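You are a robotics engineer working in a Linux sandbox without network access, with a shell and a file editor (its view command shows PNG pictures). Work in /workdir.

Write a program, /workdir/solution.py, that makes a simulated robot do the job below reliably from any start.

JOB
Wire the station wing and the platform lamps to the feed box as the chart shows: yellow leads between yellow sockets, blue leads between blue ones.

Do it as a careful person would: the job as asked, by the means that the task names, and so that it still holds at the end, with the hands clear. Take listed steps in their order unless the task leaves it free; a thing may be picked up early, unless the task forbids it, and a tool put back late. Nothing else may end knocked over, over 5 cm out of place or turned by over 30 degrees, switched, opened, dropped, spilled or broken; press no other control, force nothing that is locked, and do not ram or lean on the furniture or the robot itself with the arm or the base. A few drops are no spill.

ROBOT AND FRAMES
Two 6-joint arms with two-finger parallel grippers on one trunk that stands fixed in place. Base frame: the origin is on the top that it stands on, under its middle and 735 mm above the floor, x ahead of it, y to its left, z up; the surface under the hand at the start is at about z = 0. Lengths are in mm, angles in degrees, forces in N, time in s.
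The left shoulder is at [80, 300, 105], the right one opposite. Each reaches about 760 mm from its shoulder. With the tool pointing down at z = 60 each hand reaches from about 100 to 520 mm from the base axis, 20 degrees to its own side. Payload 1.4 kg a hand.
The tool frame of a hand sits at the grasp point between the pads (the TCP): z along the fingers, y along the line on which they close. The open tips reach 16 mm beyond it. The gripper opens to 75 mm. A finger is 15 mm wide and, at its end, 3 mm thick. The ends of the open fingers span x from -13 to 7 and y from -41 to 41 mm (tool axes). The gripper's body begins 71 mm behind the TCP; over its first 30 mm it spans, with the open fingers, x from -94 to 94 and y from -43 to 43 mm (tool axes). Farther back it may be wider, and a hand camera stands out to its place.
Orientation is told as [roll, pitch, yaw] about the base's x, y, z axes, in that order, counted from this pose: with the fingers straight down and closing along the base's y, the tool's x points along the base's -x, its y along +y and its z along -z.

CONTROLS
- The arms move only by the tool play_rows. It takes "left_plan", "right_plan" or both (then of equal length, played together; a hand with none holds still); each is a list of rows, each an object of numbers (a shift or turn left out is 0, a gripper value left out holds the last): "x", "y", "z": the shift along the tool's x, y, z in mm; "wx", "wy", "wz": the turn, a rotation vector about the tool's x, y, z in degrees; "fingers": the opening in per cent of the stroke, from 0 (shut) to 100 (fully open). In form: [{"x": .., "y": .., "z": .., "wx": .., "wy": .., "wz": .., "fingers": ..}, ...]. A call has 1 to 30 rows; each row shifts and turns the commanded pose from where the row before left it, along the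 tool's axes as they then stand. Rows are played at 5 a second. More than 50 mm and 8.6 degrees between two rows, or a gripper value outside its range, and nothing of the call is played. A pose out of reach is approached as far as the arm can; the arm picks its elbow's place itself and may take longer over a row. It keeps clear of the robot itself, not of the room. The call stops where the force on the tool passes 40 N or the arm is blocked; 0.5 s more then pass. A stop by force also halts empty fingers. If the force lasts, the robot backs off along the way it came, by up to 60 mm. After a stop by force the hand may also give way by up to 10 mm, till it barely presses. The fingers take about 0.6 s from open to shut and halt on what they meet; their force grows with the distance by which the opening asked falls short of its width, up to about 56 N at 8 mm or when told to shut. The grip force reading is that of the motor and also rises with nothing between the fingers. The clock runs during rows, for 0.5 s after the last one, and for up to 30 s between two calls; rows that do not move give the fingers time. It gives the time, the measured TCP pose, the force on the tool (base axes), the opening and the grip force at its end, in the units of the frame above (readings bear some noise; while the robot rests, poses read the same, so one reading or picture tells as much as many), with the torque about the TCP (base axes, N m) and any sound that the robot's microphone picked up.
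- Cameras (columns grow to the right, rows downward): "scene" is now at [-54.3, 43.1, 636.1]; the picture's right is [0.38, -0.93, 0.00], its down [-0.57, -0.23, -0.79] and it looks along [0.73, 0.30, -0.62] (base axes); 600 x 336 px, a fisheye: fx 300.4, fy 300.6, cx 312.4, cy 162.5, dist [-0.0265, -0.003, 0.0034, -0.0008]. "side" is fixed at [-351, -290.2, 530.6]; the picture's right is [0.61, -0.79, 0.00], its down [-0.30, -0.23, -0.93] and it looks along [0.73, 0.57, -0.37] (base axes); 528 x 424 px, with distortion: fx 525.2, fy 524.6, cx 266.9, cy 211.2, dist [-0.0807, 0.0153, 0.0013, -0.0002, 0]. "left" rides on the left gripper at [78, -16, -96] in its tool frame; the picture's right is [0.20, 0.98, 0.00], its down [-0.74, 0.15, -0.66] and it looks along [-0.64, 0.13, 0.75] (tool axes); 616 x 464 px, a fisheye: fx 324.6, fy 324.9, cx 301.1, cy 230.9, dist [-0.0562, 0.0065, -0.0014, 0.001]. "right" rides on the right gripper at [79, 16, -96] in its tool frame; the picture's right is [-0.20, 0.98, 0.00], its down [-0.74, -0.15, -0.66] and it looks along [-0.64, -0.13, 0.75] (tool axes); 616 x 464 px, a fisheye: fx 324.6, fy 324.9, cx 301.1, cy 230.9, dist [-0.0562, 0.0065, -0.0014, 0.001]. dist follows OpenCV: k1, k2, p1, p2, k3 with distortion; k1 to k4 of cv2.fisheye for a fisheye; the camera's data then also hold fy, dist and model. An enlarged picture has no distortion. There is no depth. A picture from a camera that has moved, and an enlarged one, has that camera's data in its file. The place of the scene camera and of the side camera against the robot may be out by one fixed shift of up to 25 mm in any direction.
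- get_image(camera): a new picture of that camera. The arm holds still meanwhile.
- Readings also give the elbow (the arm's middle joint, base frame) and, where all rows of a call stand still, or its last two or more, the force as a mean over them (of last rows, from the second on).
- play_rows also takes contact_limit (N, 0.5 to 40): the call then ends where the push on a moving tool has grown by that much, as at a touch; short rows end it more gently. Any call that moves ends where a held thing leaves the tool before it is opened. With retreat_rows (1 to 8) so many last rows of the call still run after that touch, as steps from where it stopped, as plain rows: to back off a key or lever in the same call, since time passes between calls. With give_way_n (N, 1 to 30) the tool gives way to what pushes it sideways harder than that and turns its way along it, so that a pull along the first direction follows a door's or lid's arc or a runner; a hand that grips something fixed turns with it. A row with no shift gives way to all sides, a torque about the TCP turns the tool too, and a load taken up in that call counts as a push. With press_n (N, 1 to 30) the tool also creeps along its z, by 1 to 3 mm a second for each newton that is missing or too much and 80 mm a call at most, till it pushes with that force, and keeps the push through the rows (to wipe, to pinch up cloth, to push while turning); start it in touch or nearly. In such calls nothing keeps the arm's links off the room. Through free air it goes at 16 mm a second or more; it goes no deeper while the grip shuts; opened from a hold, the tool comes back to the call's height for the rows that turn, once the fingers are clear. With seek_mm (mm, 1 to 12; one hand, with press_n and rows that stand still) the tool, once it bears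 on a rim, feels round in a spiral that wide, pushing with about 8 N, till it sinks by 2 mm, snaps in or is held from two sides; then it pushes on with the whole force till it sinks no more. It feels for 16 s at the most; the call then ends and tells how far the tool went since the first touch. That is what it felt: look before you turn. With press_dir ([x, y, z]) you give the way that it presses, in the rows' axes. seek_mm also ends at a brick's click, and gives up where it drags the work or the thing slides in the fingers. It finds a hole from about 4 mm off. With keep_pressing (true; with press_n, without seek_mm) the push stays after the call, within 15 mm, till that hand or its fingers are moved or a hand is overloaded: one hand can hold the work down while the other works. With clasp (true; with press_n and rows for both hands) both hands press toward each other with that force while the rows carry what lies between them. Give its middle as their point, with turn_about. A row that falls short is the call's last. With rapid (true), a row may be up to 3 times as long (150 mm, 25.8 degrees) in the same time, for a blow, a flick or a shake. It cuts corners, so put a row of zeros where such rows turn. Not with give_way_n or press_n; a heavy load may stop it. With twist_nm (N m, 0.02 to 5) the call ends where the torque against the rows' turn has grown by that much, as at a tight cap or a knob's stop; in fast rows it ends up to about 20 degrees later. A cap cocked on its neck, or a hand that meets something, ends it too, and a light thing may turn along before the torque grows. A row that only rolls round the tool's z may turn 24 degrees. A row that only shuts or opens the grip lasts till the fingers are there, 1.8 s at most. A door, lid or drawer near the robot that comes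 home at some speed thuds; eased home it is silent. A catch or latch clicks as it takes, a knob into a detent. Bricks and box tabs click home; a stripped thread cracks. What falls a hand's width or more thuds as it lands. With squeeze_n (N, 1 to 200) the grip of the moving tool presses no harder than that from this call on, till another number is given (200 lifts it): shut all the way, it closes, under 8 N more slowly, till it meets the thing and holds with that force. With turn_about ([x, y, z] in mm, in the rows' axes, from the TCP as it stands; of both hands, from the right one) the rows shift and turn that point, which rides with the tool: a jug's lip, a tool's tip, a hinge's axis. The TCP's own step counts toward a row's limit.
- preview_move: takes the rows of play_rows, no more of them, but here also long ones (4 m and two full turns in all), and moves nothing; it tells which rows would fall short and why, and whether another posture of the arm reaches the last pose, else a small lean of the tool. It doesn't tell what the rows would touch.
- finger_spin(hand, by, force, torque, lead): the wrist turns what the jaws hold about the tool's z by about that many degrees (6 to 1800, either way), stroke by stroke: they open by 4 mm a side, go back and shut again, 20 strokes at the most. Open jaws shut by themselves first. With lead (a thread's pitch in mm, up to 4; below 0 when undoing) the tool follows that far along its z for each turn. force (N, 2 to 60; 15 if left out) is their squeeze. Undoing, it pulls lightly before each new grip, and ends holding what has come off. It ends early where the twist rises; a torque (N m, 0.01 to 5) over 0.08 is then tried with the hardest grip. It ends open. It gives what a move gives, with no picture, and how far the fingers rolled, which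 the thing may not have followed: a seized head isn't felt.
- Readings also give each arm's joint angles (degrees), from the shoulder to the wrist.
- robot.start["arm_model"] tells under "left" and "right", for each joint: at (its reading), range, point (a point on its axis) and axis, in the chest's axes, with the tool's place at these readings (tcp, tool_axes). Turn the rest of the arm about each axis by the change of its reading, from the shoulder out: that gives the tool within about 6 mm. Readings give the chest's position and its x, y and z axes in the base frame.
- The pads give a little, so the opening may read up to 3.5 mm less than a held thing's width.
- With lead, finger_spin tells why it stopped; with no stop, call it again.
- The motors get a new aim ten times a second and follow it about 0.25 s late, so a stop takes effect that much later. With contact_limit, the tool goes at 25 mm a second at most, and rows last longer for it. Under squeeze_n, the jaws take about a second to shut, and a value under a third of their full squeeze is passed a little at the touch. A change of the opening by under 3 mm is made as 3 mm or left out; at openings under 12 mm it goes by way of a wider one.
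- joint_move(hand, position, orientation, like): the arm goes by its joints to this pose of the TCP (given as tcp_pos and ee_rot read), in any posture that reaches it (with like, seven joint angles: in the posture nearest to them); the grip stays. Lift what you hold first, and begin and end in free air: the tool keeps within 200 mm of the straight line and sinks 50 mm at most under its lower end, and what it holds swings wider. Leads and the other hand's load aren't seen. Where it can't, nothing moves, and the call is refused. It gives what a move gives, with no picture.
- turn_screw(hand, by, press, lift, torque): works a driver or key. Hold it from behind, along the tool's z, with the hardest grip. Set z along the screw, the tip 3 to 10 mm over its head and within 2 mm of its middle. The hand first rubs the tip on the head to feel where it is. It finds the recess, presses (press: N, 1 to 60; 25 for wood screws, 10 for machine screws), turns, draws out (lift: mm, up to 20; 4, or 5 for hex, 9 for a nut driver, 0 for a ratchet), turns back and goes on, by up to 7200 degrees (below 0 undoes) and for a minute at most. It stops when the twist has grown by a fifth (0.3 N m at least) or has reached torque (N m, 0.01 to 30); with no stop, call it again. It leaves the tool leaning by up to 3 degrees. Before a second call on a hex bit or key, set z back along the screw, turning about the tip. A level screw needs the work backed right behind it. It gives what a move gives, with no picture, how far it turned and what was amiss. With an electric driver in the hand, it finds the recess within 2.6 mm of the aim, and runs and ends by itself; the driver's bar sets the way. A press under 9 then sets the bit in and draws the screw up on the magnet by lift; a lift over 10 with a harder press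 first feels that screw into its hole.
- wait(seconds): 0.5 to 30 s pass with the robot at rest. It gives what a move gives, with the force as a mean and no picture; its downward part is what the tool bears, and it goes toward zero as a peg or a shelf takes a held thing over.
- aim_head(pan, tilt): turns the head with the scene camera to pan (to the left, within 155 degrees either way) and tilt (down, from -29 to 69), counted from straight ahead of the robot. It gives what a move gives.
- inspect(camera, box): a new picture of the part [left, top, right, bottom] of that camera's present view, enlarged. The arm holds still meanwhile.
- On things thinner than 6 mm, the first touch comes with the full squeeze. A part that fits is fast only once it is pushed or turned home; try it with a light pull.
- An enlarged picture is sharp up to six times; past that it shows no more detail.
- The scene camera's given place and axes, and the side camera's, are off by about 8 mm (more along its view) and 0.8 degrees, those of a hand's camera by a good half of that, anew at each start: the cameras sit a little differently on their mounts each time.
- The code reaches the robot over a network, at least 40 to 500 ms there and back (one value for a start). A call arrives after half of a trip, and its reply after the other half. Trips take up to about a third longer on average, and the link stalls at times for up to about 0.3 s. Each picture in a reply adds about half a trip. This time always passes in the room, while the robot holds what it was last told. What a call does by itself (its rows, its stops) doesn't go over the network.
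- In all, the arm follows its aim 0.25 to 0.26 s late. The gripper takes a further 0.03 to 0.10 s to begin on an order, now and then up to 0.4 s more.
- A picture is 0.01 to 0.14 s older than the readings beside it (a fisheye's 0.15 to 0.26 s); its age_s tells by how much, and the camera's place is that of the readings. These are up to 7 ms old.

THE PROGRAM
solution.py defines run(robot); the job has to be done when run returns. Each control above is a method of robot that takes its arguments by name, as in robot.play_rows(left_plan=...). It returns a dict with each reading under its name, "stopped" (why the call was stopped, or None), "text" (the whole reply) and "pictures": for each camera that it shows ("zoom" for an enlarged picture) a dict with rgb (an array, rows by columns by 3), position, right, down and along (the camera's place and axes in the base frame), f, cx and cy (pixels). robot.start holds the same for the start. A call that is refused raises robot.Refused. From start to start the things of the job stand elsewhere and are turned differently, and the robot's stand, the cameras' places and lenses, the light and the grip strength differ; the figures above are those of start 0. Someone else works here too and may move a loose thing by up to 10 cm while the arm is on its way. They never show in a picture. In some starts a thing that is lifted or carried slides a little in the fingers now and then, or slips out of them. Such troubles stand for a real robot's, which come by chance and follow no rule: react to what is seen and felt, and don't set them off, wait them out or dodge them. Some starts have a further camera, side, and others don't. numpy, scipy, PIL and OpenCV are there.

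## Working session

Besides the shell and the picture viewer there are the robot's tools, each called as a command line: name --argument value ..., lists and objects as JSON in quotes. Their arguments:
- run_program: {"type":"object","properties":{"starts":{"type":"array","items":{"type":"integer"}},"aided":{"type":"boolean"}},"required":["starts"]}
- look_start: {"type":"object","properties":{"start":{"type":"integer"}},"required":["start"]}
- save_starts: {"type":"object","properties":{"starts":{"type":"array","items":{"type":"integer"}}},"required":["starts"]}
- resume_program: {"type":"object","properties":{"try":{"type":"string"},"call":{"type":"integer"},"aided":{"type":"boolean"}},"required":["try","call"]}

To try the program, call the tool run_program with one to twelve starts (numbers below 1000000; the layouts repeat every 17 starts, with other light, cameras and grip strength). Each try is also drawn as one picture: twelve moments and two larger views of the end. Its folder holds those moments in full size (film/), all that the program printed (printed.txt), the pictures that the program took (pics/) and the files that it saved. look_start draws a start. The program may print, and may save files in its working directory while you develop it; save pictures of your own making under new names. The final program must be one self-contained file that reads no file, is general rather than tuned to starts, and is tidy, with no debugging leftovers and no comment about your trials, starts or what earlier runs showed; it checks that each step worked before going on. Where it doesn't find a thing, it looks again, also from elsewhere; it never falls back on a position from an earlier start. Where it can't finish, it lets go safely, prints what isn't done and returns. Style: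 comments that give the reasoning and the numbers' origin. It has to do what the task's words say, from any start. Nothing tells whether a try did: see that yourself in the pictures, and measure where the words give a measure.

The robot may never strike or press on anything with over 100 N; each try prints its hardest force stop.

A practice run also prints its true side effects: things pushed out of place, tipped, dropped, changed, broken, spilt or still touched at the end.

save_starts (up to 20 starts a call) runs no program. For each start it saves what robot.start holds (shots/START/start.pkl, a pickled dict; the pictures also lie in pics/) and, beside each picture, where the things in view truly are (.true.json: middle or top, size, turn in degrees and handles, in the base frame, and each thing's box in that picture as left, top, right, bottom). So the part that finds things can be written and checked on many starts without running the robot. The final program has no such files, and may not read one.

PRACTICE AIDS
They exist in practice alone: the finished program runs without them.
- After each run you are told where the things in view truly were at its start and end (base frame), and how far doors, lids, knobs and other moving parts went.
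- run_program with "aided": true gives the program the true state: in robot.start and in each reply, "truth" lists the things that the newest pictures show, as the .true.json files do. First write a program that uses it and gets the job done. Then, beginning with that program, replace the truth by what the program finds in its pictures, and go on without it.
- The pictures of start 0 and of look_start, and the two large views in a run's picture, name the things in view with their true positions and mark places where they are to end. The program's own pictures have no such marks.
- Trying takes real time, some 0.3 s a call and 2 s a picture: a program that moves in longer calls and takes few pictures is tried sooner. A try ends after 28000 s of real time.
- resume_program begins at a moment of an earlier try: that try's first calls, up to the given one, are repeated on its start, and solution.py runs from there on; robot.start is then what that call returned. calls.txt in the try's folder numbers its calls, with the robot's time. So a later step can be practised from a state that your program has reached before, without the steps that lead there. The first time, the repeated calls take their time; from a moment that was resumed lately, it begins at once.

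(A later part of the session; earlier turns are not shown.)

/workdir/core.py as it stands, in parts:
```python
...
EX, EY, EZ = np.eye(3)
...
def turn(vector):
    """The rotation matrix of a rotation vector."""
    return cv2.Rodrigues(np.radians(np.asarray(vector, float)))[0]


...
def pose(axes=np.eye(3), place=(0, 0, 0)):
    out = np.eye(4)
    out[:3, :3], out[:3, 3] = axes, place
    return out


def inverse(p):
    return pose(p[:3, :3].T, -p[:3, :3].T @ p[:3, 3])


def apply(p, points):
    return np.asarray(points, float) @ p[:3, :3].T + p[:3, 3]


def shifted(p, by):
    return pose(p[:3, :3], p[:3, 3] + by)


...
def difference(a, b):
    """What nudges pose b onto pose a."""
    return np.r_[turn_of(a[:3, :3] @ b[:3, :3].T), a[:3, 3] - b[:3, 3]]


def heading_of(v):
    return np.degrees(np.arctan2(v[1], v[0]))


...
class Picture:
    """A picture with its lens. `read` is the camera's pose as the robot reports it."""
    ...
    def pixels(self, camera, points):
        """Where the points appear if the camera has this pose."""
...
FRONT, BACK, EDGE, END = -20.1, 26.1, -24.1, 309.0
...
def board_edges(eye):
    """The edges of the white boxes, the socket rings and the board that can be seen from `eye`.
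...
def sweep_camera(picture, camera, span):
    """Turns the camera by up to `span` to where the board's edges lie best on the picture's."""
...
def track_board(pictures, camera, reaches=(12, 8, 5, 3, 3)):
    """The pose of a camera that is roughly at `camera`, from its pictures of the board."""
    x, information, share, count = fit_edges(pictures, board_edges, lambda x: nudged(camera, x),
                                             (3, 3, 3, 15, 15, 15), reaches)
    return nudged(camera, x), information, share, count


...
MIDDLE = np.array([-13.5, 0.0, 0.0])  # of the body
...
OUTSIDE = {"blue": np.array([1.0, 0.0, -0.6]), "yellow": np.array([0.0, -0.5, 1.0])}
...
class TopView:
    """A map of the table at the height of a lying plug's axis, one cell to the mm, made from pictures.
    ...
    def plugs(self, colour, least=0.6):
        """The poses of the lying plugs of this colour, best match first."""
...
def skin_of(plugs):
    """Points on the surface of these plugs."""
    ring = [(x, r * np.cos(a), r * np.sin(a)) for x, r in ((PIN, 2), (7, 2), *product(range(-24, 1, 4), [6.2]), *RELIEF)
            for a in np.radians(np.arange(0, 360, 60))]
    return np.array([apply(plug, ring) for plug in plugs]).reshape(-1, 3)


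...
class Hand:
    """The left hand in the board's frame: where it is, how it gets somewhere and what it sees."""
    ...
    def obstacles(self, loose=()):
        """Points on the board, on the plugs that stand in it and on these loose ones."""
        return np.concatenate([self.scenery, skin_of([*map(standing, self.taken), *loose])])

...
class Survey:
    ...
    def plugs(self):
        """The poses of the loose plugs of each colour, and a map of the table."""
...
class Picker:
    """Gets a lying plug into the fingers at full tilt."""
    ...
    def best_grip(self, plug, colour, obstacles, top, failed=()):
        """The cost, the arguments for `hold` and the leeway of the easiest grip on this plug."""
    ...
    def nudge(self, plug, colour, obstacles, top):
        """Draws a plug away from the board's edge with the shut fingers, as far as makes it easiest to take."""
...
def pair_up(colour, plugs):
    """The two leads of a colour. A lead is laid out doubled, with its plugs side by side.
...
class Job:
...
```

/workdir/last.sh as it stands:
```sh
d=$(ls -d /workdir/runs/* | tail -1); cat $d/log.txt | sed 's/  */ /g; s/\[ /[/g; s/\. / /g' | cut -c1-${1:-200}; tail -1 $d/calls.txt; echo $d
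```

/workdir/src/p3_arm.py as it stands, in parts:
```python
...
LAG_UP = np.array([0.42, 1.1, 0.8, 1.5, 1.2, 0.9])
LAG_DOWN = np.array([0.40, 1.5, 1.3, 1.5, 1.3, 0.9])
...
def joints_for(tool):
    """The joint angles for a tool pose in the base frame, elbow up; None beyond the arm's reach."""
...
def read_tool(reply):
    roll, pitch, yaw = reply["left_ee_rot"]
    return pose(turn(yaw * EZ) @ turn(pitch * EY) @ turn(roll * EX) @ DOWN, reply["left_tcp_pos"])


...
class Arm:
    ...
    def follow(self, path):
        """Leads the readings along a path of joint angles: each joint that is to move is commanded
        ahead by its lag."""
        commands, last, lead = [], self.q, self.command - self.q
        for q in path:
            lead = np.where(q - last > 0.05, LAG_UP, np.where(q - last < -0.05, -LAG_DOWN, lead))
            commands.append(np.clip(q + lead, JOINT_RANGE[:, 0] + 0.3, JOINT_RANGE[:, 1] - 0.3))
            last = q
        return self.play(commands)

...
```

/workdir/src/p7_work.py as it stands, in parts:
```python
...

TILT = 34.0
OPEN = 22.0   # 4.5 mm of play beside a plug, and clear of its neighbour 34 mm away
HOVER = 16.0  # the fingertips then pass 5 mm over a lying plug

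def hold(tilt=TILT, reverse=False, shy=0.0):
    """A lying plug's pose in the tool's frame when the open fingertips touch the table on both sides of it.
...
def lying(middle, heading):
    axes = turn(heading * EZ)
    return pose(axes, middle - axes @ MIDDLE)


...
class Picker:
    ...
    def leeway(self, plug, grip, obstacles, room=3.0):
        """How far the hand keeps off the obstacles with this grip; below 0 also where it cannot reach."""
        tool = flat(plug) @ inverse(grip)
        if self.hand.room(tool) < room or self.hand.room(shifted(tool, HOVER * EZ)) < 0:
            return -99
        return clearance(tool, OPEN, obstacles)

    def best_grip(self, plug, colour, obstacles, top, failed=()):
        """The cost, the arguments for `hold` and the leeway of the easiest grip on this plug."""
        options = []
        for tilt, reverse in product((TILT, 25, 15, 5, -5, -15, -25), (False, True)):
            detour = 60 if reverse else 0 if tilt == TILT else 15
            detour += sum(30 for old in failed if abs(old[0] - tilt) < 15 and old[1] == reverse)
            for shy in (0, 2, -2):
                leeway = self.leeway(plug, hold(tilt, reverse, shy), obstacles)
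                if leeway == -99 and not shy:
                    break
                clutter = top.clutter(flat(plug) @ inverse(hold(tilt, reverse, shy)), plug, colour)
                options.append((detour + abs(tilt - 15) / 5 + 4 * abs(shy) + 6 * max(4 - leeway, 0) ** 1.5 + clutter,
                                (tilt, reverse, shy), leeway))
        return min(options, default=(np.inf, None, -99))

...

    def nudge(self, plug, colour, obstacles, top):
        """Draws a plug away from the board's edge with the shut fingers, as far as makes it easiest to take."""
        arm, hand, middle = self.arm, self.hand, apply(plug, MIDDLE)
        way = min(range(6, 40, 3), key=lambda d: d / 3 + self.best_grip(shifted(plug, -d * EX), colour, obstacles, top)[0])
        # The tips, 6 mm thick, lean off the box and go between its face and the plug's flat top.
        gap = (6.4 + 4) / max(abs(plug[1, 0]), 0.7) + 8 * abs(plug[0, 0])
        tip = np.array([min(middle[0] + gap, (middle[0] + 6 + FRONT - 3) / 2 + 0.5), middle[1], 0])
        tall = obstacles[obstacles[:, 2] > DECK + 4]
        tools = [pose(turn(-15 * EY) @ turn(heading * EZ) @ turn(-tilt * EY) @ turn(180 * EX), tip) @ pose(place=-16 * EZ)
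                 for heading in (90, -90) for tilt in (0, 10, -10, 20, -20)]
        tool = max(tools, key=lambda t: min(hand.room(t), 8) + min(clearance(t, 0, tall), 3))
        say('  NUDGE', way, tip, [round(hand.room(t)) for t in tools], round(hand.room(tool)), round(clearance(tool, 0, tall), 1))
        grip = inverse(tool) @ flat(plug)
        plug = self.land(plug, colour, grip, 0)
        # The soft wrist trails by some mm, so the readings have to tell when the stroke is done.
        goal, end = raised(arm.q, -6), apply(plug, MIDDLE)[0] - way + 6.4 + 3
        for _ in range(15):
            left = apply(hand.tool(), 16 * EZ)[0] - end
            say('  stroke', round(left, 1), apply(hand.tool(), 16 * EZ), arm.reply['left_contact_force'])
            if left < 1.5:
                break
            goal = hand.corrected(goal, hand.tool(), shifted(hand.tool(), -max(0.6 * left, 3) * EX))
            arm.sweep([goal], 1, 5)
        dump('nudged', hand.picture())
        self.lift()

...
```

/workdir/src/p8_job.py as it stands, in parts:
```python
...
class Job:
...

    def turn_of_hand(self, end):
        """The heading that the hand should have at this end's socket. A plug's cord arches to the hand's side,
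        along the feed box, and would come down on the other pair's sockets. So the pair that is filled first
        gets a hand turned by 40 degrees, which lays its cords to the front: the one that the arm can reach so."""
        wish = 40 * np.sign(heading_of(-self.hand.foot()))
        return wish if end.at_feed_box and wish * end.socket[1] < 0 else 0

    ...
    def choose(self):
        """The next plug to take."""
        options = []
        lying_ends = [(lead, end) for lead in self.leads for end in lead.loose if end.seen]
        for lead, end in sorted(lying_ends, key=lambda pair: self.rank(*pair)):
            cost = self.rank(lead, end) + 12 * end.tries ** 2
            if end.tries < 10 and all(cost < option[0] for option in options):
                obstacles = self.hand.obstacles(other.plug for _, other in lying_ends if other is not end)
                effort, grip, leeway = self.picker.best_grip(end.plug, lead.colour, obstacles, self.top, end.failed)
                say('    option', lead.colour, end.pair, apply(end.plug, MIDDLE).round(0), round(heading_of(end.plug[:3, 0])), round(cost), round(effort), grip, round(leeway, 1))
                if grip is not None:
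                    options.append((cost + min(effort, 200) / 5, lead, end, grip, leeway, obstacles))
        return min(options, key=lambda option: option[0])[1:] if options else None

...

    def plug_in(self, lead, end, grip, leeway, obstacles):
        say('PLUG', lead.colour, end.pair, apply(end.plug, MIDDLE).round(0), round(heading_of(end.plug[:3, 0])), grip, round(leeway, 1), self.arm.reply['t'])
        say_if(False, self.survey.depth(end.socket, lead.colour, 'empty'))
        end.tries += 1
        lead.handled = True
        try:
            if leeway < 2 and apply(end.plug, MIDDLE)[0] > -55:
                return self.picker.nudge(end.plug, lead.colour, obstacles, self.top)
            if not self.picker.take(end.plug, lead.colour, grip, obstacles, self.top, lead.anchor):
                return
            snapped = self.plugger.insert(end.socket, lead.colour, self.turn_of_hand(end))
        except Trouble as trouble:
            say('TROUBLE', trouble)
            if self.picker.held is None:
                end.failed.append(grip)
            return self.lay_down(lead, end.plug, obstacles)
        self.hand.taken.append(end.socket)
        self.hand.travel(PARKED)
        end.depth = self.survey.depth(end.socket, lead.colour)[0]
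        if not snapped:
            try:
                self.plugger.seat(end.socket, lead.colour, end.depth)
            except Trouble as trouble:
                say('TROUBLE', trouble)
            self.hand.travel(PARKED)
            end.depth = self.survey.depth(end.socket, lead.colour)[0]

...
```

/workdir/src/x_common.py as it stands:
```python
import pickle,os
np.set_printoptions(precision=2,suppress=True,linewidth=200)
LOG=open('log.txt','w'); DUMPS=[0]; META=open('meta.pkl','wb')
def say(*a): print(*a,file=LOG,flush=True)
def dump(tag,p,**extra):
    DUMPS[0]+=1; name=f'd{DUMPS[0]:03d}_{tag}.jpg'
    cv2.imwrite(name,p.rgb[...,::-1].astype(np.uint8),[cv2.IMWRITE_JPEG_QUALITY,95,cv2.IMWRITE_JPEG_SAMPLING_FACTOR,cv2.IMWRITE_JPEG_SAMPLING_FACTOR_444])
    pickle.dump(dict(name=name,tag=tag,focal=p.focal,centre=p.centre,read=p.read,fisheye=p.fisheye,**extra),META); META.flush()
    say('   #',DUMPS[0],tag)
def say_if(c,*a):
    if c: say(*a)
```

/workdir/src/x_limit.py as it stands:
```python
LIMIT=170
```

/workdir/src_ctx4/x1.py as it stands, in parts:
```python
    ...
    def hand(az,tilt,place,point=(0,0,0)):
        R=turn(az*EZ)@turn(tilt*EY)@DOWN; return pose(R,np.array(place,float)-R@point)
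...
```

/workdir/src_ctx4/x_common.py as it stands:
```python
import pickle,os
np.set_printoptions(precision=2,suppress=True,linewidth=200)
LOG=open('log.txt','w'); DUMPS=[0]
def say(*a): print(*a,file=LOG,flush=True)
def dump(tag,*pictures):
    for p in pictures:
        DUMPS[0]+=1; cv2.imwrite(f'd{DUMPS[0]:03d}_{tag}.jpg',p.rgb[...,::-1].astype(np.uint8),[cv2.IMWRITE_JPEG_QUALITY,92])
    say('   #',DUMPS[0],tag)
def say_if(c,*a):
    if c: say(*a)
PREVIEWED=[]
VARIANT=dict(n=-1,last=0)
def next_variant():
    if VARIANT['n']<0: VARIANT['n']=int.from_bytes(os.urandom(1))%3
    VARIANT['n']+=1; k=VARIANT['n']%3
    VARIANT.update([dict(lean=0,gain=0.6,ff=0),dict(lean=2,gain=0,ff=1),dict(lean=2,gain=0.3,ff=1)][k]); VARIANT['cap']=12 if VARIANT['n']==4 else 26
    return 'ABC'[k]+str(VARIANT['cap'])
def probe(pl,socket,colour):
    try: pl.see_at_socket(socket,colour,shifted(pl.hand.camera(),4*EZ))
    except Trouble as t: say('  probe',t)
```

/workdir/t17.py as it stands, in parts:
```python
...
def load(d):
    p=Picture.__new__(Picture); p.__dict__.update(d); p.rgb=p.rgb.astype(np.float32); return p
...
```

```bash
cd /workdir && python3 - <<'E'
p='/workdir/src/p3_arm.py'; s=open(p).read()
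s=s.replace("commands, last, lead = [], self.q, self.command - self.q","commands, last, lead = [], self.q, np.clip(self.command - self.q, -LAG_DOWN, LAG_UP)")
open(p,'w').write(s)
E
python3 build.py src/x_common.py src/x_limit.py
cat > t21.py <<'E'
import pickle,time,sys; import core; from core import *
from t17 import load
core.say=lambda *a:print(*a); core.dump=lambda *a,**k:None
np.set_printoptions(precision=1,suppress=True,linewidth=200)
class R: pass
class Stop(Exception): pass
def land(*a): raise Stop
for s in (1,4,9,13,15):
    D=pickle.load(open(f'runs/014_start{s}/out.pkl','rb')); cam=D['camera']
    r=R(); r.start=pickle.load(open(f'shots/{s}/start.pkl','rb'))
    job=Job(r); job.hand=Hand(r,job.arm,D['board']); job.picker=Picker(job.hand); job.picker.land=land
    job.top=top=TopView([(load(d),cam) for d in D['tiles']+[D['wide']]],(-450,-520),(60,520))
    for c in OUTSIDE: job.leads+=pair_up(c,[p for p,_ in top.plugs(c) if p[0,3]<EDGE][:4])
    print('start',s)
    ends=[(l,e) for l in job.leads for e in l.ends]
    for l,e in ends:
        if e.plug[0,3]<-65: continue
        t0=time.time(); ob=job.hand.obstacles(o.plug for _,o in ends if o is not e)
        print(l.colour,e.pair,apply(e.plug,MIDDLE),round(heading_of(e.plug[:3,0])),job.picker.best_grip(e.plug,l.colour,ob,top),round(time.time()-t0,1))
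        try: job.picker.nudge(e.plug,l.colour,ob,top)
        except Stop: pass
        print('     ',[(d,job.picker.best_grip(shifted(e.plug,-d*EX),l.colour,ob,top)[1][0],round(float(job.picker.best_grip(shifted(e.plug,-d*EX),l.colour,ob,top)[2]),1)) for d in (6,9,12,15,18,21)])
E
python3 t21.py 2>&1 | sed 's/np.float64//g' | cut -c1-200
```

```text
Traceback (most recent call last):
  File "/workdir/t21.py", line 11, in <module>
    job=Job(r); job.hand=Hand(r,job.arm,D['board']); job.picker=Picker(job.hand); job.picker.land=land
  File "/workdir/core.py", line 1420, in __init__
    self.robot, self.arm, self.survey = robot, Arm(robot), Survey(robot)
                                               ~~~^^^^^^^
  File "/workdir/core.py", line 484, in __init__
    self.note(robot.start)
    ~~~~~~~~~^^^^^^^^^^^^^
  File "/workdir/core.py", line 494, in note
    say_if('heard' in reply["text"], '  HEARD', [l for l in reply["text"].split('\n') if 'heard' in l], reply['t'])
    ^^^^^^
NameError: name 'say_if' is not defined
```

```bash
cd /workdir && sed -i 's/core.dump=lambda/core.say_if=lambda *a:None; core.dump=lambda/' t21.py; python3 t21.py 2>&1 | sed 's/np.float64//g' | cut -c1-200
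```

```text
start 1
blue STATION WING [-37.   34.    5.6] -100 ((98.13526997864817), (-25, False, 2), (-1.002644702753928)) 0.0
  NUDGE 39 [-26.6  34.    0. ] [-8, -4, -13, 0, -20, 16, 13, 19, 7, 22] 16 6.0
      [(6, -25, 4.4), (9, -25, 5.8), (12, -25, 3.0), (15, -25, 0.5), (18, -25, 0.6), (21, -25, -1.4)]
yellow PLATFORM [-44.  -74.    5.6] 120 ((67.2631952943398), (-25, False, -2), (0.867614943047414)) 0.1
  NUDGE 39 [-30.1 -74.    0. ] [6, 12, 0, 16, -6, 23, 21, 24, 18, 26] 12 7.4
      [(6, -25, 4.8), (9, -25, 7.2), (12, -25, 5.8), (15, -25, 3.4), (18, -25, 2.2), (21, -25, 1.0)]
start 4
yellow PLATFORM [-40.  -62.    5.6] 110 ((104.14124148071866), (-25, False, -2), (-0.9030898731037151)) 0.1
  NUDGE 39 [-28.1 -62.    0. ] [29, 29, 28, 28, 21, 29, 28, 29, 28, 26] 29 7.5
      [(6, -25, 3.8), (9, -25, 6.6), (12, -25, 5.6), (15, -25, 3.2), (18, -25, 3.1), (21, -25, 0.3)]
start 9
blue STATION WING [-39.  104.    5.6] -100 ((65.41442017980094), (-25, False, 2), (0.79575188378492)) 0.0
  NUDGE 39 [-27.6 104.    0. ] [-16, -12, -21, -9, -27, 12, 6, 16, -99, 19] 12 7.0
      [(6, -25, 6.3), (9, -25, 8.0), (12, -25, 5.1), (15, -25, 2.6), (18, -25, 0.0), (21, -25, -0.4)]
yellow PLATFORM [ -35.  -113.     5.6] 80 ((103.78298535861961), (15, False, 0), (-2.027247089314999)) 0.0
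  NUDGE 39 [ -25.6 -113.     0. ] [14, 20, 8, 25, 1, 25, 23, 26, 21, 27] 14 5.0
      [(6, 25, 2.2), (9, -25, 5.2), (12, -25, 5.5), (15, -25, 3.0), (18, -25, 2.7), (21, -25, -0.2)]
start 13
yellow PLATFORM [ -39.  -101.     5.6] 120 ((123.7885074795067), (5, True, 2), (0.8347221500750095)) 0.1
  NUDGE 6 [ -27.6 -101.     0. ] [13, 19, 7, 24, 0, 24, 22, 25, 21, 26] 13 7.0
      [(6, -25, 1.5), (9, -25, 4.2), (12, -25, 5.7), (15, -25, 6.1), (18, -25, 3.7), (21, -25, 2.4)]
start 15
blue STATION WING [-55.  116.    5.6] -110 ((19.0), (-5, False, 0), (9.35663410173181)) 0.0
  NUDGE 39 [-41.2 116.    0. ] [-15, -11, -20, -8, -26, 11, 5, 15, -99, 19] 11 20.0
      [(6, -25, 11.3), (9, -25, 8.7), (12, -25, 6.0), (15, -25, 3.3), (18, -25, 0.9), (21, -25, 0.7)]
blue PLATFORM [-39.  -48.    5.6] 90 ((154.95744367370983), (-5, False, -2), (0.8868394954494967)) 0.1
  NUDGE 39 [-28.6 -48.    0. ] [6, 11, 1, 16, -6, 22, 20, 23, 17, 25] 11 4.5
      [(6, -25, 4.9), (9, -25, 6.7), (12, -25, 4.2), (15, -25, 1.7), (18, -25, 1.5), (21, -25, -0.9)]
```

```bash
cd /workdir && python3 - <<'E'
p='/workdir/src/p7_work.py'; s=open(p).read()
old=s[s.index("    def nudge(self"):s.index("        tall = obstacles[")]
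new='''    def nudge(self, plug, colour, way, obstacles):
        """Draws a plug so far away from the board with the shut fingers."""
        arm, hand, middle, skin = self.arm, self.hand, apply(plug, MIDDLE), skin_of([plug])
        # The tips, 6 mm thick, go down just behind the plug, or midway between its flat top and the box's face.
        behind = skin[np.abs(skin[:, 1] - middle[1]) < 9, 0].max() + 5
        tip = np.array([min(behind, (middle[0] + FRONT) / 2 + 2), middle[1], 0])
'''
s=s.replace(old,new)
open(p,'w').write(s)
p='/workdir/src/p8_job.py'; s=open(p).read()
s=s.replace('''            if leeway < 2 and apply(end.plug, MIDDLE)[0] > -55:
                return self.picker.nudge(end.plug, lead.colour, obstacles, self.top)
''','''            if leeway < 2.5 and self.make_room(end, leeway):
                return
''')
s=s.replace('''    def plug_in(self''','''    def make_room(self, end, leeway):
        """Nudges this end's plug or a neighbour, if that gives the fingers more room; tells whether it did."""
        def leeway_after(moved, way):
            plugs = {other: shifted(other.plug, -way * (other is moved) * EX) for _, other in self.lying()}
            plug, obstacles = plugs.pop(end), self.hand.obstacles(plugs.values())
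            return max(self.picker.leeway(plug, hold(tilt), obstacles) for tilt in TILTS)

        options = [(min(leeway_after(other, way), 9) - way / 20, lead, other, way)
                   for lead, other in self.lying() if np.linalg.norm((other.plug - end.plug)[:3, 3]) < 50
                   for way in (6, 9, 12, 15, 20)]
        after, lead, other, way = max(options, key=lambda option: option[0])
        if after > leeway + 1:
            lead.handled = True
            self.picker.nudge(other.plug, lead.colour, way, self.obstacles(other))
        return after > leeway + 1

    def plug_in(self''')
s=s.replace('''    def turn_of_hand(self''','''    def lying(self):
        return [(lead, end) for lead in self.leads for end in lead.loose if end.seen]

    def obstacles(self, end):
        return self.hand.obstacles(other.plug for _, other in self.lying() if other is not end)

    def turn_of_hand(self''')
s=s.replace('''        lying_ends = [(lead, end) for lead in self.leads for end in lead.loose if end.seen]
        for lead, end in sorted(lying_ends,''','''        for lead, end in sorted(self.lying(),''')
s=s.replace("obstacles = self.hand.obstacles(other.plug for _, other in lying_ends if other is not end)","obstacles = self.obstacles(end)")
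open(p,'w').write(s)
p='/workdir/src/p7_work.py'; s=open(p).read()
s=s.replace("product((TILT, 25, 15, 5, -5, -15, -25), (False, True))","product(TILTS, (False, True))").replace("TILT = 34.0\n","TILT = 34.0\nTILTS = (TILT, 25, 15, 5, -5, -15, -25)\n")
open(p,'w').write(s)
E
python3 build.py src/x_common.py src/x_limit.py
python3 - <<'E'
s=open('/workdir/t21.py').read()
s=s.replace("try: job.picker.nudge(e.plug,l.colour,ob,top)","try: job.make_room(e,0)")
s=s[:s.index("        print('     ',")]
open('/workdir/t21.py','w').write(s)
E
python3 t21.py 2>&1 | sed 's/np.float64//g' | cut -c1-200
```

```text
start 1
blue STATION WING [-37.   34.    5.6] -100 ((98.13526997864817), (-25, False, 2), (-1.002644702753928)) 0.0
  NUDGE 12 [-26.6  34.    0. ] [-8, -4, -13, 0, -20, 16, 13, 19, 7, 22] 16 6.0
yellow PLATFORM [-44.  -74.    5.6] 120 ((67.2631952943398), (-25, False, -2), (0.867614943047414)) 0.1
  NUDGE 12 [-30. -74.   0.] [6, 12, 0, 16, -6, 23, 21, 24, 18, 26] 12 7.4
start 4
yellow PLATFORM [-40.  -62.    5.6] 110 ((104.14124148071866), (-25, False, -2), (-0.9030898731037151)) 0.1
  NUDGE 12 [-28.1 -62.    0. ] [29, 29, 28, 28, 21, 29, 28, 29, 28, 26] 29 7.5
start 9
blue STATION WING [-39.  104.    5.6] -100 ((65.41442017980094), (-25, False, 2), (0.79575188378492)) 0.0
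  NUDGE 9 [-27.6 104.    0. ] [-16, -12, -21, -9, -27, 12, 6, 16, -99, 19] 12 7.0
yellow PLATFORM [ -35.  -113.     5.6] 80 ((103.78298535861961), (15, False, 0), (-2.027247089314999)) 0.0
  NUDGE 12 [ -25.6 -113.     0. ] [14, 20, 8, 25, 1, 25, 23, 26, 21, 27] 14 5.0
start 13
yellow PLATFORM [ -39.  -101.     5.6] 120 ((123.7885074795067), (5, True, 2), (0.8347221500750095)) 0.1
  NUDGE 15 [ -27.6 -101.     0. ] [13, 19, 7, 24, 0, 24, 22, 25, 21, 26] 13 7.0
start 15
blue STATION WING [-55.  116.    5.6] -110 ((19.0), (-5, False, 0), (9.35663410173181)) 0.0
  NUDGE 6 [-40.6 116.    0. ] [-15, -11, -20, -8, -26, 11, 5, 15, -99, 19] 11 20.0
blue PLATFORM [-39.  -48.    5.6] 90 ((154.95744367370983), (-5, False, -2), (0.8868394954494967)) 0.1
  NUDGE 9 [-27.8 -48.    0. ] [6, 11, 1, 16, -6, 22, 20, 23, 17, 25] 11 3.7
```

run_program --starts '[43,47]'

```text
start 43: the program ran to its end; ended at 195 s after 136 calls; force stops 0; side effects: none; picture: runs/018_start43/film.png
truly, at the start (base frame, mm): yellow lead middle [517.0, 423.0, 2.0]; yellow plug middle [367.0, 383.0, 6.0], turned 112.0 degrees; yellow plug middle [383.0, 347.0, 6.0], turned 112.0 degrees; yellow lead middle [251.0, 59.0, 2.0]; yellow plug middle [361.0, 168.0, 6.0], turned 127.0 degrees; yellow plug middle [385.0, 136.0, 6.0], turned 127.0 degrees; blue lead middle [640.0, 383.0, 16.0]; blue plug middle [509.0, 322.0, 6.0], turned 131.0 degrees; blue plug middle [536.0, 291.0, 6.0], turned 131.0 degrees; blue lead middle [194.0, 199.0, 2.0]; blue plug middle [294.0, 317.0, 6.0], turned 132.0 degrees; blue plug middle [321.0, 287.0, 6.0], turned 132.0 degrees; scatter jar middle [543.0, -168.0, 396.0], turned -147.0 degrees; wiring chart middle [648.0, 31.0, 133.0],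 turned -135.0 degrees; model goods van middle [556.0, -153.0, 527.0], turned 43.0 degrees; scatter jar middle [618.0, -93.0, 396.0], turned -138.0 degrees
truly, at the end (base frame, mm): yellow lead middle [517.0, 423.0, 2.0]; yellow plug middle [367.0, 383.0, 6.0], turned 112.0 degrees; yellow plug middle [383.0, 347.0, 6.0], turned 112.0 degrees; yellow lead middle [283.0, 10.0, 39.0]; yellow plug middle [356.0, 174.0, 6.0], turned 141.0 degrees; yellow plug middle [349.0, 50.0, 52.0], turned -136.0 degrees; blue lead middle [639.0, 384.0, 16.0]; blue plug middle [509.0, 322.0, 6.0], turned 131.0 degrees; blue plug middle [525.0, 307.0, 6.0], turned 118.0 degrees; blue lead middle [194.0, 199.0, 2.0]; blue plug middle [294.0, 317.0, 6.0], turned 132.0 degrees; blue plug middle [321.0, 287.0, 6.0], turned 132.0 degrees; scatter jar middle [543.0, -168.0, 396.0], turned -147.0 degrees; model goods van middle [556.0, -153.0, 527.0], turned 43.0 degrees; scatter jar middle [618.0, -93.0, 396.0], turned -138.0 degrees
[('Sb', None), ('Wb', None), ('Lb', None), ('Pb', None), ('Sy', None), ('Wy', None), ('Ly', None), ('Py', 13.2)]

start 47: the program ran to its end; ended at 154 s after 98 calls; force stops 0; side effects: none; picture: runs/018_start47/film.png
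truly, at the start (base frame, mm): yellow lead middle [475.0, 542.0, 2.0]; yellow plug middle [400.0, 407.0, 6.0], turned 158.0 degrees; yellow plug middle [437.0, 392.0, 6.0], turned 158.0 degrees; yellow lead middle [265.0, 55.0, 2.0]; yellow plug middle [350.0, 159.0, 6.0], turned 165.0 degrees; yellow plug middle [389.0, 149.0, 6.0], turned 165.0 degrees; blue lead middle [537.0, 498.0, 2.0]; blue plug middle [498.0, 348.0, 6.0], turned 173.0 degrees; blue plug middle [538.0, 344.0, 6.0], turned 173.0 degrees; blue lead middle [352.0, 187.0, 2.0]; blue plug middle [444.0, 279.0, 6.0], turned 162.0 degrees; blue plug middle [482.0, 267.0, 6.0], turned 162.0 degrees; scatter jar middle [543.0, -168.0, 396.0], turned -147.0 degrees; wiring chart middle [648.0, 31.0, 133.0], turned -135.0 degrees; model goods van middle [556.0, -153.0, 527.0], turned 43.0 degrees; scatter jar middle [618.0, -93.0, 396.0], turned -138.0 degrees
truly, at the end (base frame, mm): yellow lead middle [475.0, 542.0, 2.0]; yellow plug middle [400.0, 407.0, 6.0], turned 158.0 degrees; yellow plug middle [437.0, 392.0, 6.0], turned 158.0 degrees; yellow lead middle [265.0, 55.0, 2.0]; yellow plug middle [350.0, 159.0, 6.0], turned 165.0 degrees; yellow plug middle [389.0, 149.0, 6.0], turned 165.0 degrees; blue lead middle [537.0, 498.0, 2.0]; blue plug middle [498.0, 348.0, 6.0], turned 173.0 degrees; blue plug middle [538.0, 344.0, 6.0], turned 173.0 degrees; blue lead middle [307.0, 115.0, 24.0]; blue plug middle [444.0, 279.0, 6.0], turned 161.0 degrees; blue plug middle [325.0, 26.0, 52.0], turned -135.0 degrees; scatter jar middle [543.0, -168.0, 396.0], turned -147.0 degrees; wiring chart middle [648.0, 31.0, 133.0], turned -135.0 degrees; model goods van middle [556.0, -153.0, 527.0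], turned 43.0 degrees; scatter jar middle [618.0, -93.0, 396.0], turned -138.0 degrees
Not done: the place is out of reach
```

```bash
cd /workdir; for s in 43 47; do grep -v "#\|press\|option\|survey" runs/018_start$s/log.txt | sed 's/  */ /g' | cut -c1-130; echo; done
```

```text
board [488. 188.22 -0. ] -44.6801695872482
 look 0 [ 0.2 0.1 1.8 -7.5 -12.5 5. ] 0.35 160
 look 5 [-2.6 1.8 4. 1.6 -6.7 6.9] 0.92 405
 look 0 [-0.2 -0.8 -0.7 3.4 3.7 -4.8] 0.92 298
 look 0 [ 0. 0. 0.3 0.9 -2.4 0.4] 0.8 396
 look 0 [-0. 0.6 -0.3 1.1 0.9 2.1] 0.9 498
cal [ -0.23 -0.18 0.29 3.02 -0.6 3.33 0. 0.03 0.03 0.25 0.39 -0. 0.24 0.04 0.03 0.05 0.15 0.06 -0. 0.01 -0.34 4.95 1.29 -0.95 -0.3
 -0.16 -1.44]
PLUG blue STATION WING [-39. 106. 6.] -94 (-25, False, 2) 1.1 27.4
 EMPTY 197.8 7.7 0.55 [(17, np.float64(0.4)), (17, np.float64(0.43)), (17, np.float64(0.39)), (10, np.float64(0.36)), (8, np.float
 NUDGE 12 [-27.45 106.22 0. ] [-17, -13, -22, -10, -28, 13, 8, 17, -99, 20] 13 6.9
 look 0 [-0.3 -0.3 0.1 0.1 1.9 0.5] 0.8 202
 lying [-38.9 107.5 4.9] -94 [ 0. -0.] 0.86 (0, 0, 0, 0)
 lying [-38.6 107.6 4.8] -94 [ 0. -0.] 0.87 (0, 0, 0, 0)
 hover -1.4 -3.4 3.0
 lying [-38.8 107.8 5.1] -94 [ 0. -0.] 0.84 (0, 0, 0, 0)
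 hover -2.8 0.7 1.1
 lying [-38.7 107.8 5.2] -94 [ 0. -0.] 0.85 (0, 0, 0, 0)
 hover -1.1 0.5 -0.4
 landed [-0.55 0.86 1.33] [-1.9, 0.4, 4.4]
 stroke 14.8 [-26.54 108.29 0.77] [-1.9, 0.4, 4.4]
 stroke 14.3 [-27.03 108.71 2.02] [5.5, -0.9, 2.3]
 stroke 10.2 [-31.13 108.88 1.9 ] [5.5, -1.6, 3.9]
 stroke 2.6 [-38.73 107.83 1.77] [6.6, -0.6, 2.6]
 stroke -0.5 [-41.8 106.9 1.85] [4.8, -0.6, 1.6]
PLUG yellow PLATFORM [ -36. -115. 6.] 83 (15, False, -2) -1.7 65.8
 EMPTY -197.8 12.7 0.12 [(14, np.float64(0.09)), (14, np.float64(0.05)), (13, np.float64(0.12)), (9, np.float64(0.08)), (8, np.flo
 NUDGE 12 [ -25.91 -115.2 0. ] [15, 20, 8, 26, 1, 25, 24, 26, 22, 27] 15 5.4
 look 0 [ 0.5 0.1 0. -0.8 -0.8 1.1] 0.95 241
 lying [ -34.8 -115. 4.7] 82 [-1. -0.] 0.9 (0, 0, 0, 0)
 lying [ -34.8 -114.9 4.5] 82 [-0. -1.] 0.86 (0, 0, 0, 0)
 hover -0.7 0.2 0.6
 landed [ 0.09 -1.21 8.97] [-5.7, 3.8, 10.5]
 stroke 13.5 [ -23.9 -115. 7.77] [-5.7, 3.8, 10.5]
 stroke 13.8 [ -23.62 -114.39 9.76] [2.0, -3.2, 2.0]
 stroke -0.9 [ -38.3 -116.94 5.1 ] [2.6, -2.4, -0.9]
PLUG yellow PLATFORM [ -47. -115. 6.] 90 (5, False, 0) 3.7 98.4
 EMPTY -197.8 12.9 0.12 [(14, np.float64(0.1)), (14, np.float64(0.07)), (13, np.float64(0.12)), (9, np.float64(0.09)), (8, np.floa
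 look 0 [ 0.2 -0.2 -0. 0.5 -0.2 0.5] 0.8 220
 lying [ -47. -114.2 4.8] 89 [-0. -0.] 0.92 (0, 0, 0, 0)
 lying [ -46.6 -113.7 4.6] 89 [ 0. -0.] 0.89 (0, 0, 0, 0)
 hover -0.5 -0.2 -0.7
 landed [-0.7 0.27 0.78] [-0.3, -0.3, 4.2]
 grip 11.4 123.3
 held [ -2. -29. -0.] [ 1.3 -0.9 2.4] 0.83 11.4
 REGRIP at [-130. -120. 6.] 90
 down -0.7041245616546918 [-3.4, 0.4, 9.3]
 pivoted [ 2.05 -0.27 -0.71 1.11 -1.13 4.95] 12.4 [-1.5, -0.1, 4.3]
 grip 11.5 140.4
 held [ 1. 3. -0.] [ 3.5 -0.9 -0. ] 0.88 11.5
 SOCKET -197.8 0
 look 0 [-0.2 0.1 -0.1 0.3 -1.3 0.4] 1.0 384
 held [ 1. 2. -1.] [ 3.9 -0.7 -0.2] 0.85 11.5
 held [ 1. 2. -0.] [ 3.9 -0.7 -0.2] 0.86 11.5
 socket tip [1.1 3.1 8.1] lean [-2. -0.] 0.95 390 [-0.2, 0.1, 0.9]
 held [ 1. 2. -0.] [ 3.9 -0.7 -0.1] 0.84 11.5
 socket tip [-2.3 -0.1 1.4] lean [-1.3 0.2] 0.85 360 [-0.1, 0.7, 0.7]
 held [ 1. 2. -0.] [ 3.9 -0.7 -0. ] 0.83 11.5
 socket tip [ 2.5 -0.7 5.1] lean [-2.2 0.2] 0.94 373 [0.9, 0.5, 1.4]
 held [1. 2. 0.] [ 3.8 -0.7 -0. ] 0.79 11.5
 socket tip [ 1.6 -1.2 4.2] lean [-2.1 0.2] 0.93 376 [0.6, 0.4, 0.3]
 held [1. 2. 0.] [ 3.9 -0.7 -0.3] 0.84 11.5
 socket tip [-0.4 0.4 2.2] lean [-1.9 0.2] 0.93 384 [-0.4, 0.5, 0.6]
 held [1. 2. 0.] [ 3.9 -0.7 -0.2] 0.81 11.5
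 socket tip [ 0.3 0.1 -7.9] lean [-0.7 0.4] 0.88 369 [2.8, -1.2, 6.7]
 HEARD ['heard: snap'] 176.6
 INSERTED True 182.2
 DEPTH -197.8 13.2 0.71 [(14, np.float64(0.71)), (14, np.float64(0.71)), (14, np.float64(0.45)), (13, np.float64(0.71)), (10, np.f
FINAL
 DEPTH -197.8 13.2 0.7 [(14, np.float64(0.69)), (14, np.float64(0.7)), (14, np.float64(0.43)), (13, np.float64(0.7)), (10, np.floa

board [467.8 190.1 0. ] -44.86191537591801
 look 0 [-0.1 -0.4 -0.4 -1.2 4.1 2.7] 0.14 61
 look 5 [-2.9 4.7 -0.2 -8.9 23.3 3.9] 0.59 292
 look 14 [ -2.9 4.7 -0.2 -8.8 -10.4 4. ] 0.96 501
 look 0 [ 0.6 -0.7 -0.1 5.4 3.2 0. ] 0.94 290
 look 0 [ 0.2 0. 0.2 0.9 1. -1.2] 0.93 460
 look 0 [ 0.1 -0.1 -0.4 -0.1 -1. -0.3] 0.91 505
cal [-0.11 -0.12 0.1 5.82 -0.03 -0.61 0. 0.03 0.02 0.22 0.38 -0. 0.24 0.03 0.04 0.03 0.13 0.06 -0.2 0.31 0.1 -1.4 -0.71 3.01 -0.07
PLUG blue PLATFORM [-58. 46. 5.] 116 (-15, False, 0) 5.9 31.6
 EMPTY -231.8 14.0 0.12 [(14, np.float64(0.09)), (15, np.float64(0.1)), (14, np.float64(0.12)), (9, np.float64(0.1)), (8, np.float
 look 0 [ 0.1 -0.4 0. -3.2 -0.3 -1.2] 0.74 337
 lying [-56.6 46.6 5.2] 117 [-0. 0.] 0.91 (0, 0, 0, 0)
 lying [-55.4 48.3 4.7] 117 [-0. 0.] 0.86 (0, 0, 0, 0)
 hover -0.1 -0.2 3.6
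 landed [-0.35 0.82 0.46] [-3.0, 0.2, 4.1]
 grip 11.6 55.3
 held [ -2. -49. -1.] [ 2.6 -0.8 2.5] 0.75 11.2
 REGRIP at [-150. 40. 6.] 126
 down -1.0949712893004762 [-1.5, -0.1, 6.4]
 pivoted [ 1.1 1.13 -0.86 1.61 -0.18 6.54] 12.2 [-2.3, 1.4, 1.7]
 grip 11.6 75.3
 held [-0. 1. -1.] [ 4. -0.9 0.6] 0.87 11.6
 SOCKET -231.8 0
 look 0 [-0.4 0.2 -0.2 -1.7 -1.7 -0.3] 0.96 313
 held [-0. 1. -1.] [ 3.5 -0.8 0.8] 0.81 11.4
 held [-0. 1. -0.] [ 3.5 -0.8 0.9] 0.82 11.4
 socket tip [0. 1.5 9.7] lean [-1.8 -0.5] 0.92 318 [1.5, 0.7, 2.2]
 held [-0. 1. -0.] [ 3.5 -0.8 0.9] 0.82 11.4
 socket tip [1.8 0.3 3.9] lean [-2. 0.3] 0.9 310 [0.2, 1.1, 1.6]
 held [-0. 1. -0.] [ 3.5 -0.8 0.9] 0.8 11.4
 socket tip [0.3 0.2 3.3] lean [-2.2 0.2] 0.9 309 [1.1, 1.2, 0.3]
 held [-0. 1. -0.] [ 3.5 -0.8 0.9] 0.81 11.4
 socket tip [-0.1 -0. -7.6] lean [-0.5 0.1] 0.82 291 [1.1, -0.7, 7.2]
 HEARD ['heard: snap'] 116.5
 INSERTED True 123.3
 DEPTH -231.8 13.9 0.7 [(14, np.float64(0.7)), (14, np.float64(0.48)), (14, np.float64(0.49)), (13, np.float64(0.69)), (13, np.flo
PLUG blue STATION WING [-76. 144. 6.] -53 (15, False, 0) 18.1 130.1
 EMPTY 197.8 16.4 0.34 [(17, np.float64(0.31)), (16, np.float64(0.31)), (16, np.float64(0.34)), (8, np.float64(0.2)), (8, np.float
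 look 0 [ 1.1 -0.1 -0.2 -9.8 -7.2 4.1] 0.28 46
 look 4 [ -0.3 -0. 0.6 -11.3 -4.2 -4. ] 0.91 144
 lying [-64.3 150.8 9.2] -53 [-0. -0.] 0.78 (0, 0, 0, 0)
 lying [-59.8 153.9 11.2] -52 [-0. 1.] 0.88 (0, 0, 4, 0)
 hover -11.4 14.8 -3.1
TROUBLE the place is out of reach
```

```bash
cd /workdir && tail -14 runs/018_start47/calls.txt | cut -c1-300; ls runs/018_start47; tail -22 runs/018_start47/log.txt | cut -c1-150; python3 - <<'E'
import pickle; from core import *
np.set_printoptions(precision=1,suppress=True,linewidth=200)
B=pose(turn(-44.86*EZ),(467.8,190.1,0))
for t in (34,25,15,5,-5,-15,-25):
    tool=lying(np.array([-76,144,5.6]),-53)@inverse(hold(t))
    print(t,[joints_for(B@shifted(tool,h*EZ)) for h in (0,16,52)])
E
```

```text
85 133.6 s inspect
86 134.2 s inspect
87 136.9 s inspect
88 137.7 s get_image
89 138.3 s inspect
90 140.2 s play_rows
91 144.6 s play_rows
92 145.1 s get_image
93 145.9 s inspect
94 147.5 s play_rows
95 150.0 s play_rows
96 150.4 s inspect
97 151.9 s play_rows
98 153.8 s play_rows
calls.txt
d001_survey.jpg
d002_empty.jpg
d003_find.jpg
d004_lying.jpg
d005_lying.jpg
d006_held.jpg
d007_held.jpg
d008_aim.jpg
d009_held.jpg
d010_held.jpg
d011_held.jpg
d012_held.jpg
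d013_held.jpg
d014_depth.jpg
d015_survey.jpg
d016_empty.jpg
d017_find.jpg
d018_lying.jpg
d019_lying.jpg
film
film.png
log.txt
meta.pkl
pics
printed.txt
solution.py
  survey yellow 1.0 0.84 [ -75. -123.    5.] 120
  survey yellow 0.99 0.85 [ -40. -102.    6.] 120
  survey yellow 0.98 0.93 [-217.   92.    6.] -67
  survey yellow 0.97 0.89 [-180.  108.    6.] -67
  survey yellow 0.71 0.2 [ -29. -120.    6.] -47
  survey yellow 0.63 0.29 [-185.  126.    6.] 96
  survey yellow 0.61 0.3 [-223.  112.    6.] 97
   # 15 survey
    option yellow PLATFORM [ -40. -102.    6.] 120 28 100 (34.0, True, 2) 1.2
    option blue STATION WING [-76. 144.   6.] -53 41 15 (15, False, 0) 18.1
PLUG blue STATION WING [-76. 144.   6.] -53 (15, False, 0) 18.1 130.1
  EMPTY 197.8 16.4 0.34 [(17, np.float64(0.31)), (16, np.float64(0.31)), (16, np.float64(0.34)), (8, np.float64(0.2)), (8, np.float64(0.22)), (9, np.f
   # 16 empty
  look 0 [ 1.1 -0.1 -0.2 -9.8 -7.2  4.1] 0.28 46
  look 4 [ -0.3  -0.    0.6 -11.3  -4.2  -4. ] 0.91 144
   # 17 find
  lying [-64.3 150.8   9.2] -53 [-0. -0.] 0.78 (0, 0, 0, 0)
   # 18 lying
  lying [-59.8 153.9  11.2] -52 [-0.  1.] 0.88 (0, 0, 4, 0)
   # 19 lying
  hover -11.4 14.8 -3.1
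TROUBLE the place is out of reach
34 [None, None, None]
25 [array([-18.6,  65.4,  36.7,  89.7,  67.8,  61.2]), array([-18.6,  66. ,  31.8,  93.9,  67.8,  61.2]), None]
15 [array([-15.8,  57.1,  48.4,  80.6,  76.3,  65.6]), array([-15.8,  57.2,  44.8,  84.2,  76.3,  65.6]), array([-15.8,  59.4,  32.2,  94.5,  76.3,  65.6])]
5 [array([-12.7,  51.2,  56.6,  73.9,  85.3,  69.4]), array([-12.7,  51. ,  53.3,  77.4,  85.3,  69.4]), array([-12.7,  51.9,  43.4,  86.4,  85.3,  69.4])]
-5 [array([-9.2, 46.8, 62.8, 68.9, 94.8, 72.9]), array([-9.2, 46.5, 59.7, 72.3, 94.8, 72.9]), array([-9.2, 46.9, 50.9, 80.8, 94.8, 72.9])]
-15 [array([ -5.4,  43.7,  67.5,  65.3, 104.6,  76.3]), array([ -5.4,  43.3,  64.6,  68.6, 104.6,  76.3]), array([ -5.4,  43.3,  56.4,  76.8, 104.6,  76.3])]
-25 [array([ -1.5,  41.9,  71.1,  62.6, 114.6,  79.7]), array([ -1.5,  41.4,  68.4,  65.9, 114.6,  79.7]), array([ -1.5,  41. ,  60.8,  73.8, 114.6,  79.7])]
```

```bash
cd /workdir && cat > meta.py <<'E'
import pickle,cv2,numpy as np,core
def records(run):
    out=[]
    with open(run+'/meta.pkl','rb') as f:
        while True:
            try: d=pickle.load(f); d['run']=run; out.append(d)
            except EOFError: return out
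def picture(d):
    p=core.Picture.__new__(core.Picture); p.rgb=cv2.imread(d['run']+'/'+d['name'])[...,::-1].astype(np.float32)
    p.size=np.array(p.rgb.shape[1::-1]); p.read,p.focal,p.centre,p.fisheye=d['read'],d['focal'],d['centre'],d['fisheye']; return p
E
python3 - <<'E'
import pickle; from core import *; from meta import *
np.set_printoptions(precision=1,suppress=True,linewidth=200)
st=pickle.load(open('shots/13/start.pkl','rb')); mount=inverse(read_tool(st))@Picture(st['pictures']['left']).read
B=pose(turn(-44.86*EZ),(467.8,190.1,0))
for d in records('runs/018_start47'):
    if d['tag'] in('find','lying','aim'):
        t=d['read']@inverse(mount); print(d['name'],joints_for(t),(inverse(B)@d['read'])[:3,3],d['camera'][:3,3],difference(d['camera'],inverse(B)@d['read']))
print(st['arm_model']['left'])
E
grep -A1 "^cal" runs/018_start47/log.txt
```

```text
d003_find.jpg [   4.8   30.8   75.9   72.6   75.  -105.1] [-106.1  140.5  146.2] [-119.8  128.6  138.3] [ -2.7   3.8   0.1 -13.7 -11.9  -7.9]
d004_lying.jpg [   4.8   30.8   75.9   72.6   75.  -105.1] [-106.1  140.6  146.2] [-119.1  128.8  138.7] [ -2.8   3.9   0.1 -13.1 -11.9  -7.5]
d005_lying.jpg [   5.1   32.1   81.5   63.9   75.6 -103.6] [-102.   142.7  113.9] [-115.1  131.6  106.3] [ -2.9   3.8  -0.  -13.1 -11.1  -7.6]
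d008_aim.jpg [ 50.4 -25.5 141.6   1.5  93.3   3.9] [-144.3 -252.4  115.2] [-158.9 -250.3  101.2] [  1.8   6.5   0.1 -14.6   2.  -14. ]
d017_find.jpg [-16.2  55.6  37.6  81.   75.8  65.9] [-27.5 131.4 185.2] [-30.7 123.8 180.3] [-5.1  2.7 -0.7 -3.2 -7.7 -4.9]
d018_lying.jpg [-16.3  55.6  37.5  81.1  75.8  65.8] [-27.5 131.6 185.2] [-30.7 123.8 180.3] [-5.1  2.7 -0.7 -3.2 -7.8 -4.9]
d019_lying.jpg [-15.2  63.1  31.4  80.7  76.4  67.1] [-11.2 141.5 149. ] [-15.9 136.2 145.8] [-5.   2.4 -0.2 -4.7 -5.3 -3.2]
{'at': [0.53, 24.75, 0.0, 78.43, 76.87, 88.99, 1.16], 'range': [[-148.0, 173.0], [-88.0, 118.0], [0.0, 0.0], [2.0, 175.0], [-88.0, 88.0], [2.0, 178.0], [-118.0, 118.0]], 'point': [[60.0, 300.0, -40.9], [80.0, 299.8, 0.0], [80.0, 299.8, 0.0], [190.5, 298.8, 239.8], [442.8, 296.4, 242.3], [482.2, 296.1, 168.3], [442.7, 295.8, 133.0]], 'axis': [[0.0, 0.0, -1.0], [0.0093, 1.0, 0.0], [0.0, 0.0, 0.0], [0.0093, 1.0, 0.0], [0.0093, 1.0, 0.0], [1.0, -0.0093, -0.0009], [0.001, 0.0177, 0.9998]], 'slides': [False, False, False, False, False, False, False], 'tcp': [398.5, 293.0, 2.1], 'tool_axes': [[-0.9999, -0.0109, 0.0012], [-0.011, 0.9998, -0.0177], [-0.001, -0.0177, -0.9998]]}
cal [-0.11 -0.12  0.1   5.82 -0.03 -0.61  0.    0.03  0.02  0.22  0.38 -0.    0.24  0.03  0.04  0.03  0.13  0.06 -0.2   0.31  0.1  -1.4  -0.71  3.01 -0.07  0.81 -0.28 -5.42  2.97  1.31]
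  survey blue 0.99 0.71 [-76. 145.   6.] -53
```

```bash
cd /workdir && python3 - <<'E'
import pickle; from core import *; from meta import *
import core
np.set_printoptions(precision=1,suppress=True,linewidth=200)
d=[d for d in records('runs/018_start47') if d['name']=='d017_find.jpg'][0]
p=picture(d); cam=d['camera']
c,info,share,count=track_board([p],sweep_camera(p,cam,4),(12,12,8,8,5,3,3)); print(difference(c,cam),share,count,np.sqrt(np.diag(np.linalg.inv(info))))
im=cv2.resize(p.rgb,None,fx=2,fy=2).astype(np.uint8)
for camx,col in((cam,(255,0,0)),(c,(0,255,0))):
    for x in p.pixels(camx,board_edges(camx[:3,3]).points): cv2.circle(im,(int(x[0]*2+1),int(x[1]*2+1)),1,col,-1)
cv2.imwrite('v/a.png',im[...,::-1])
E
```

```text
[ -0.3  -0.1   0.6 -11.3  -4.2  -4. ] 0.9056603773584906 144 [0.4 0.4 0.1 1.1 1.1 0.9]
```

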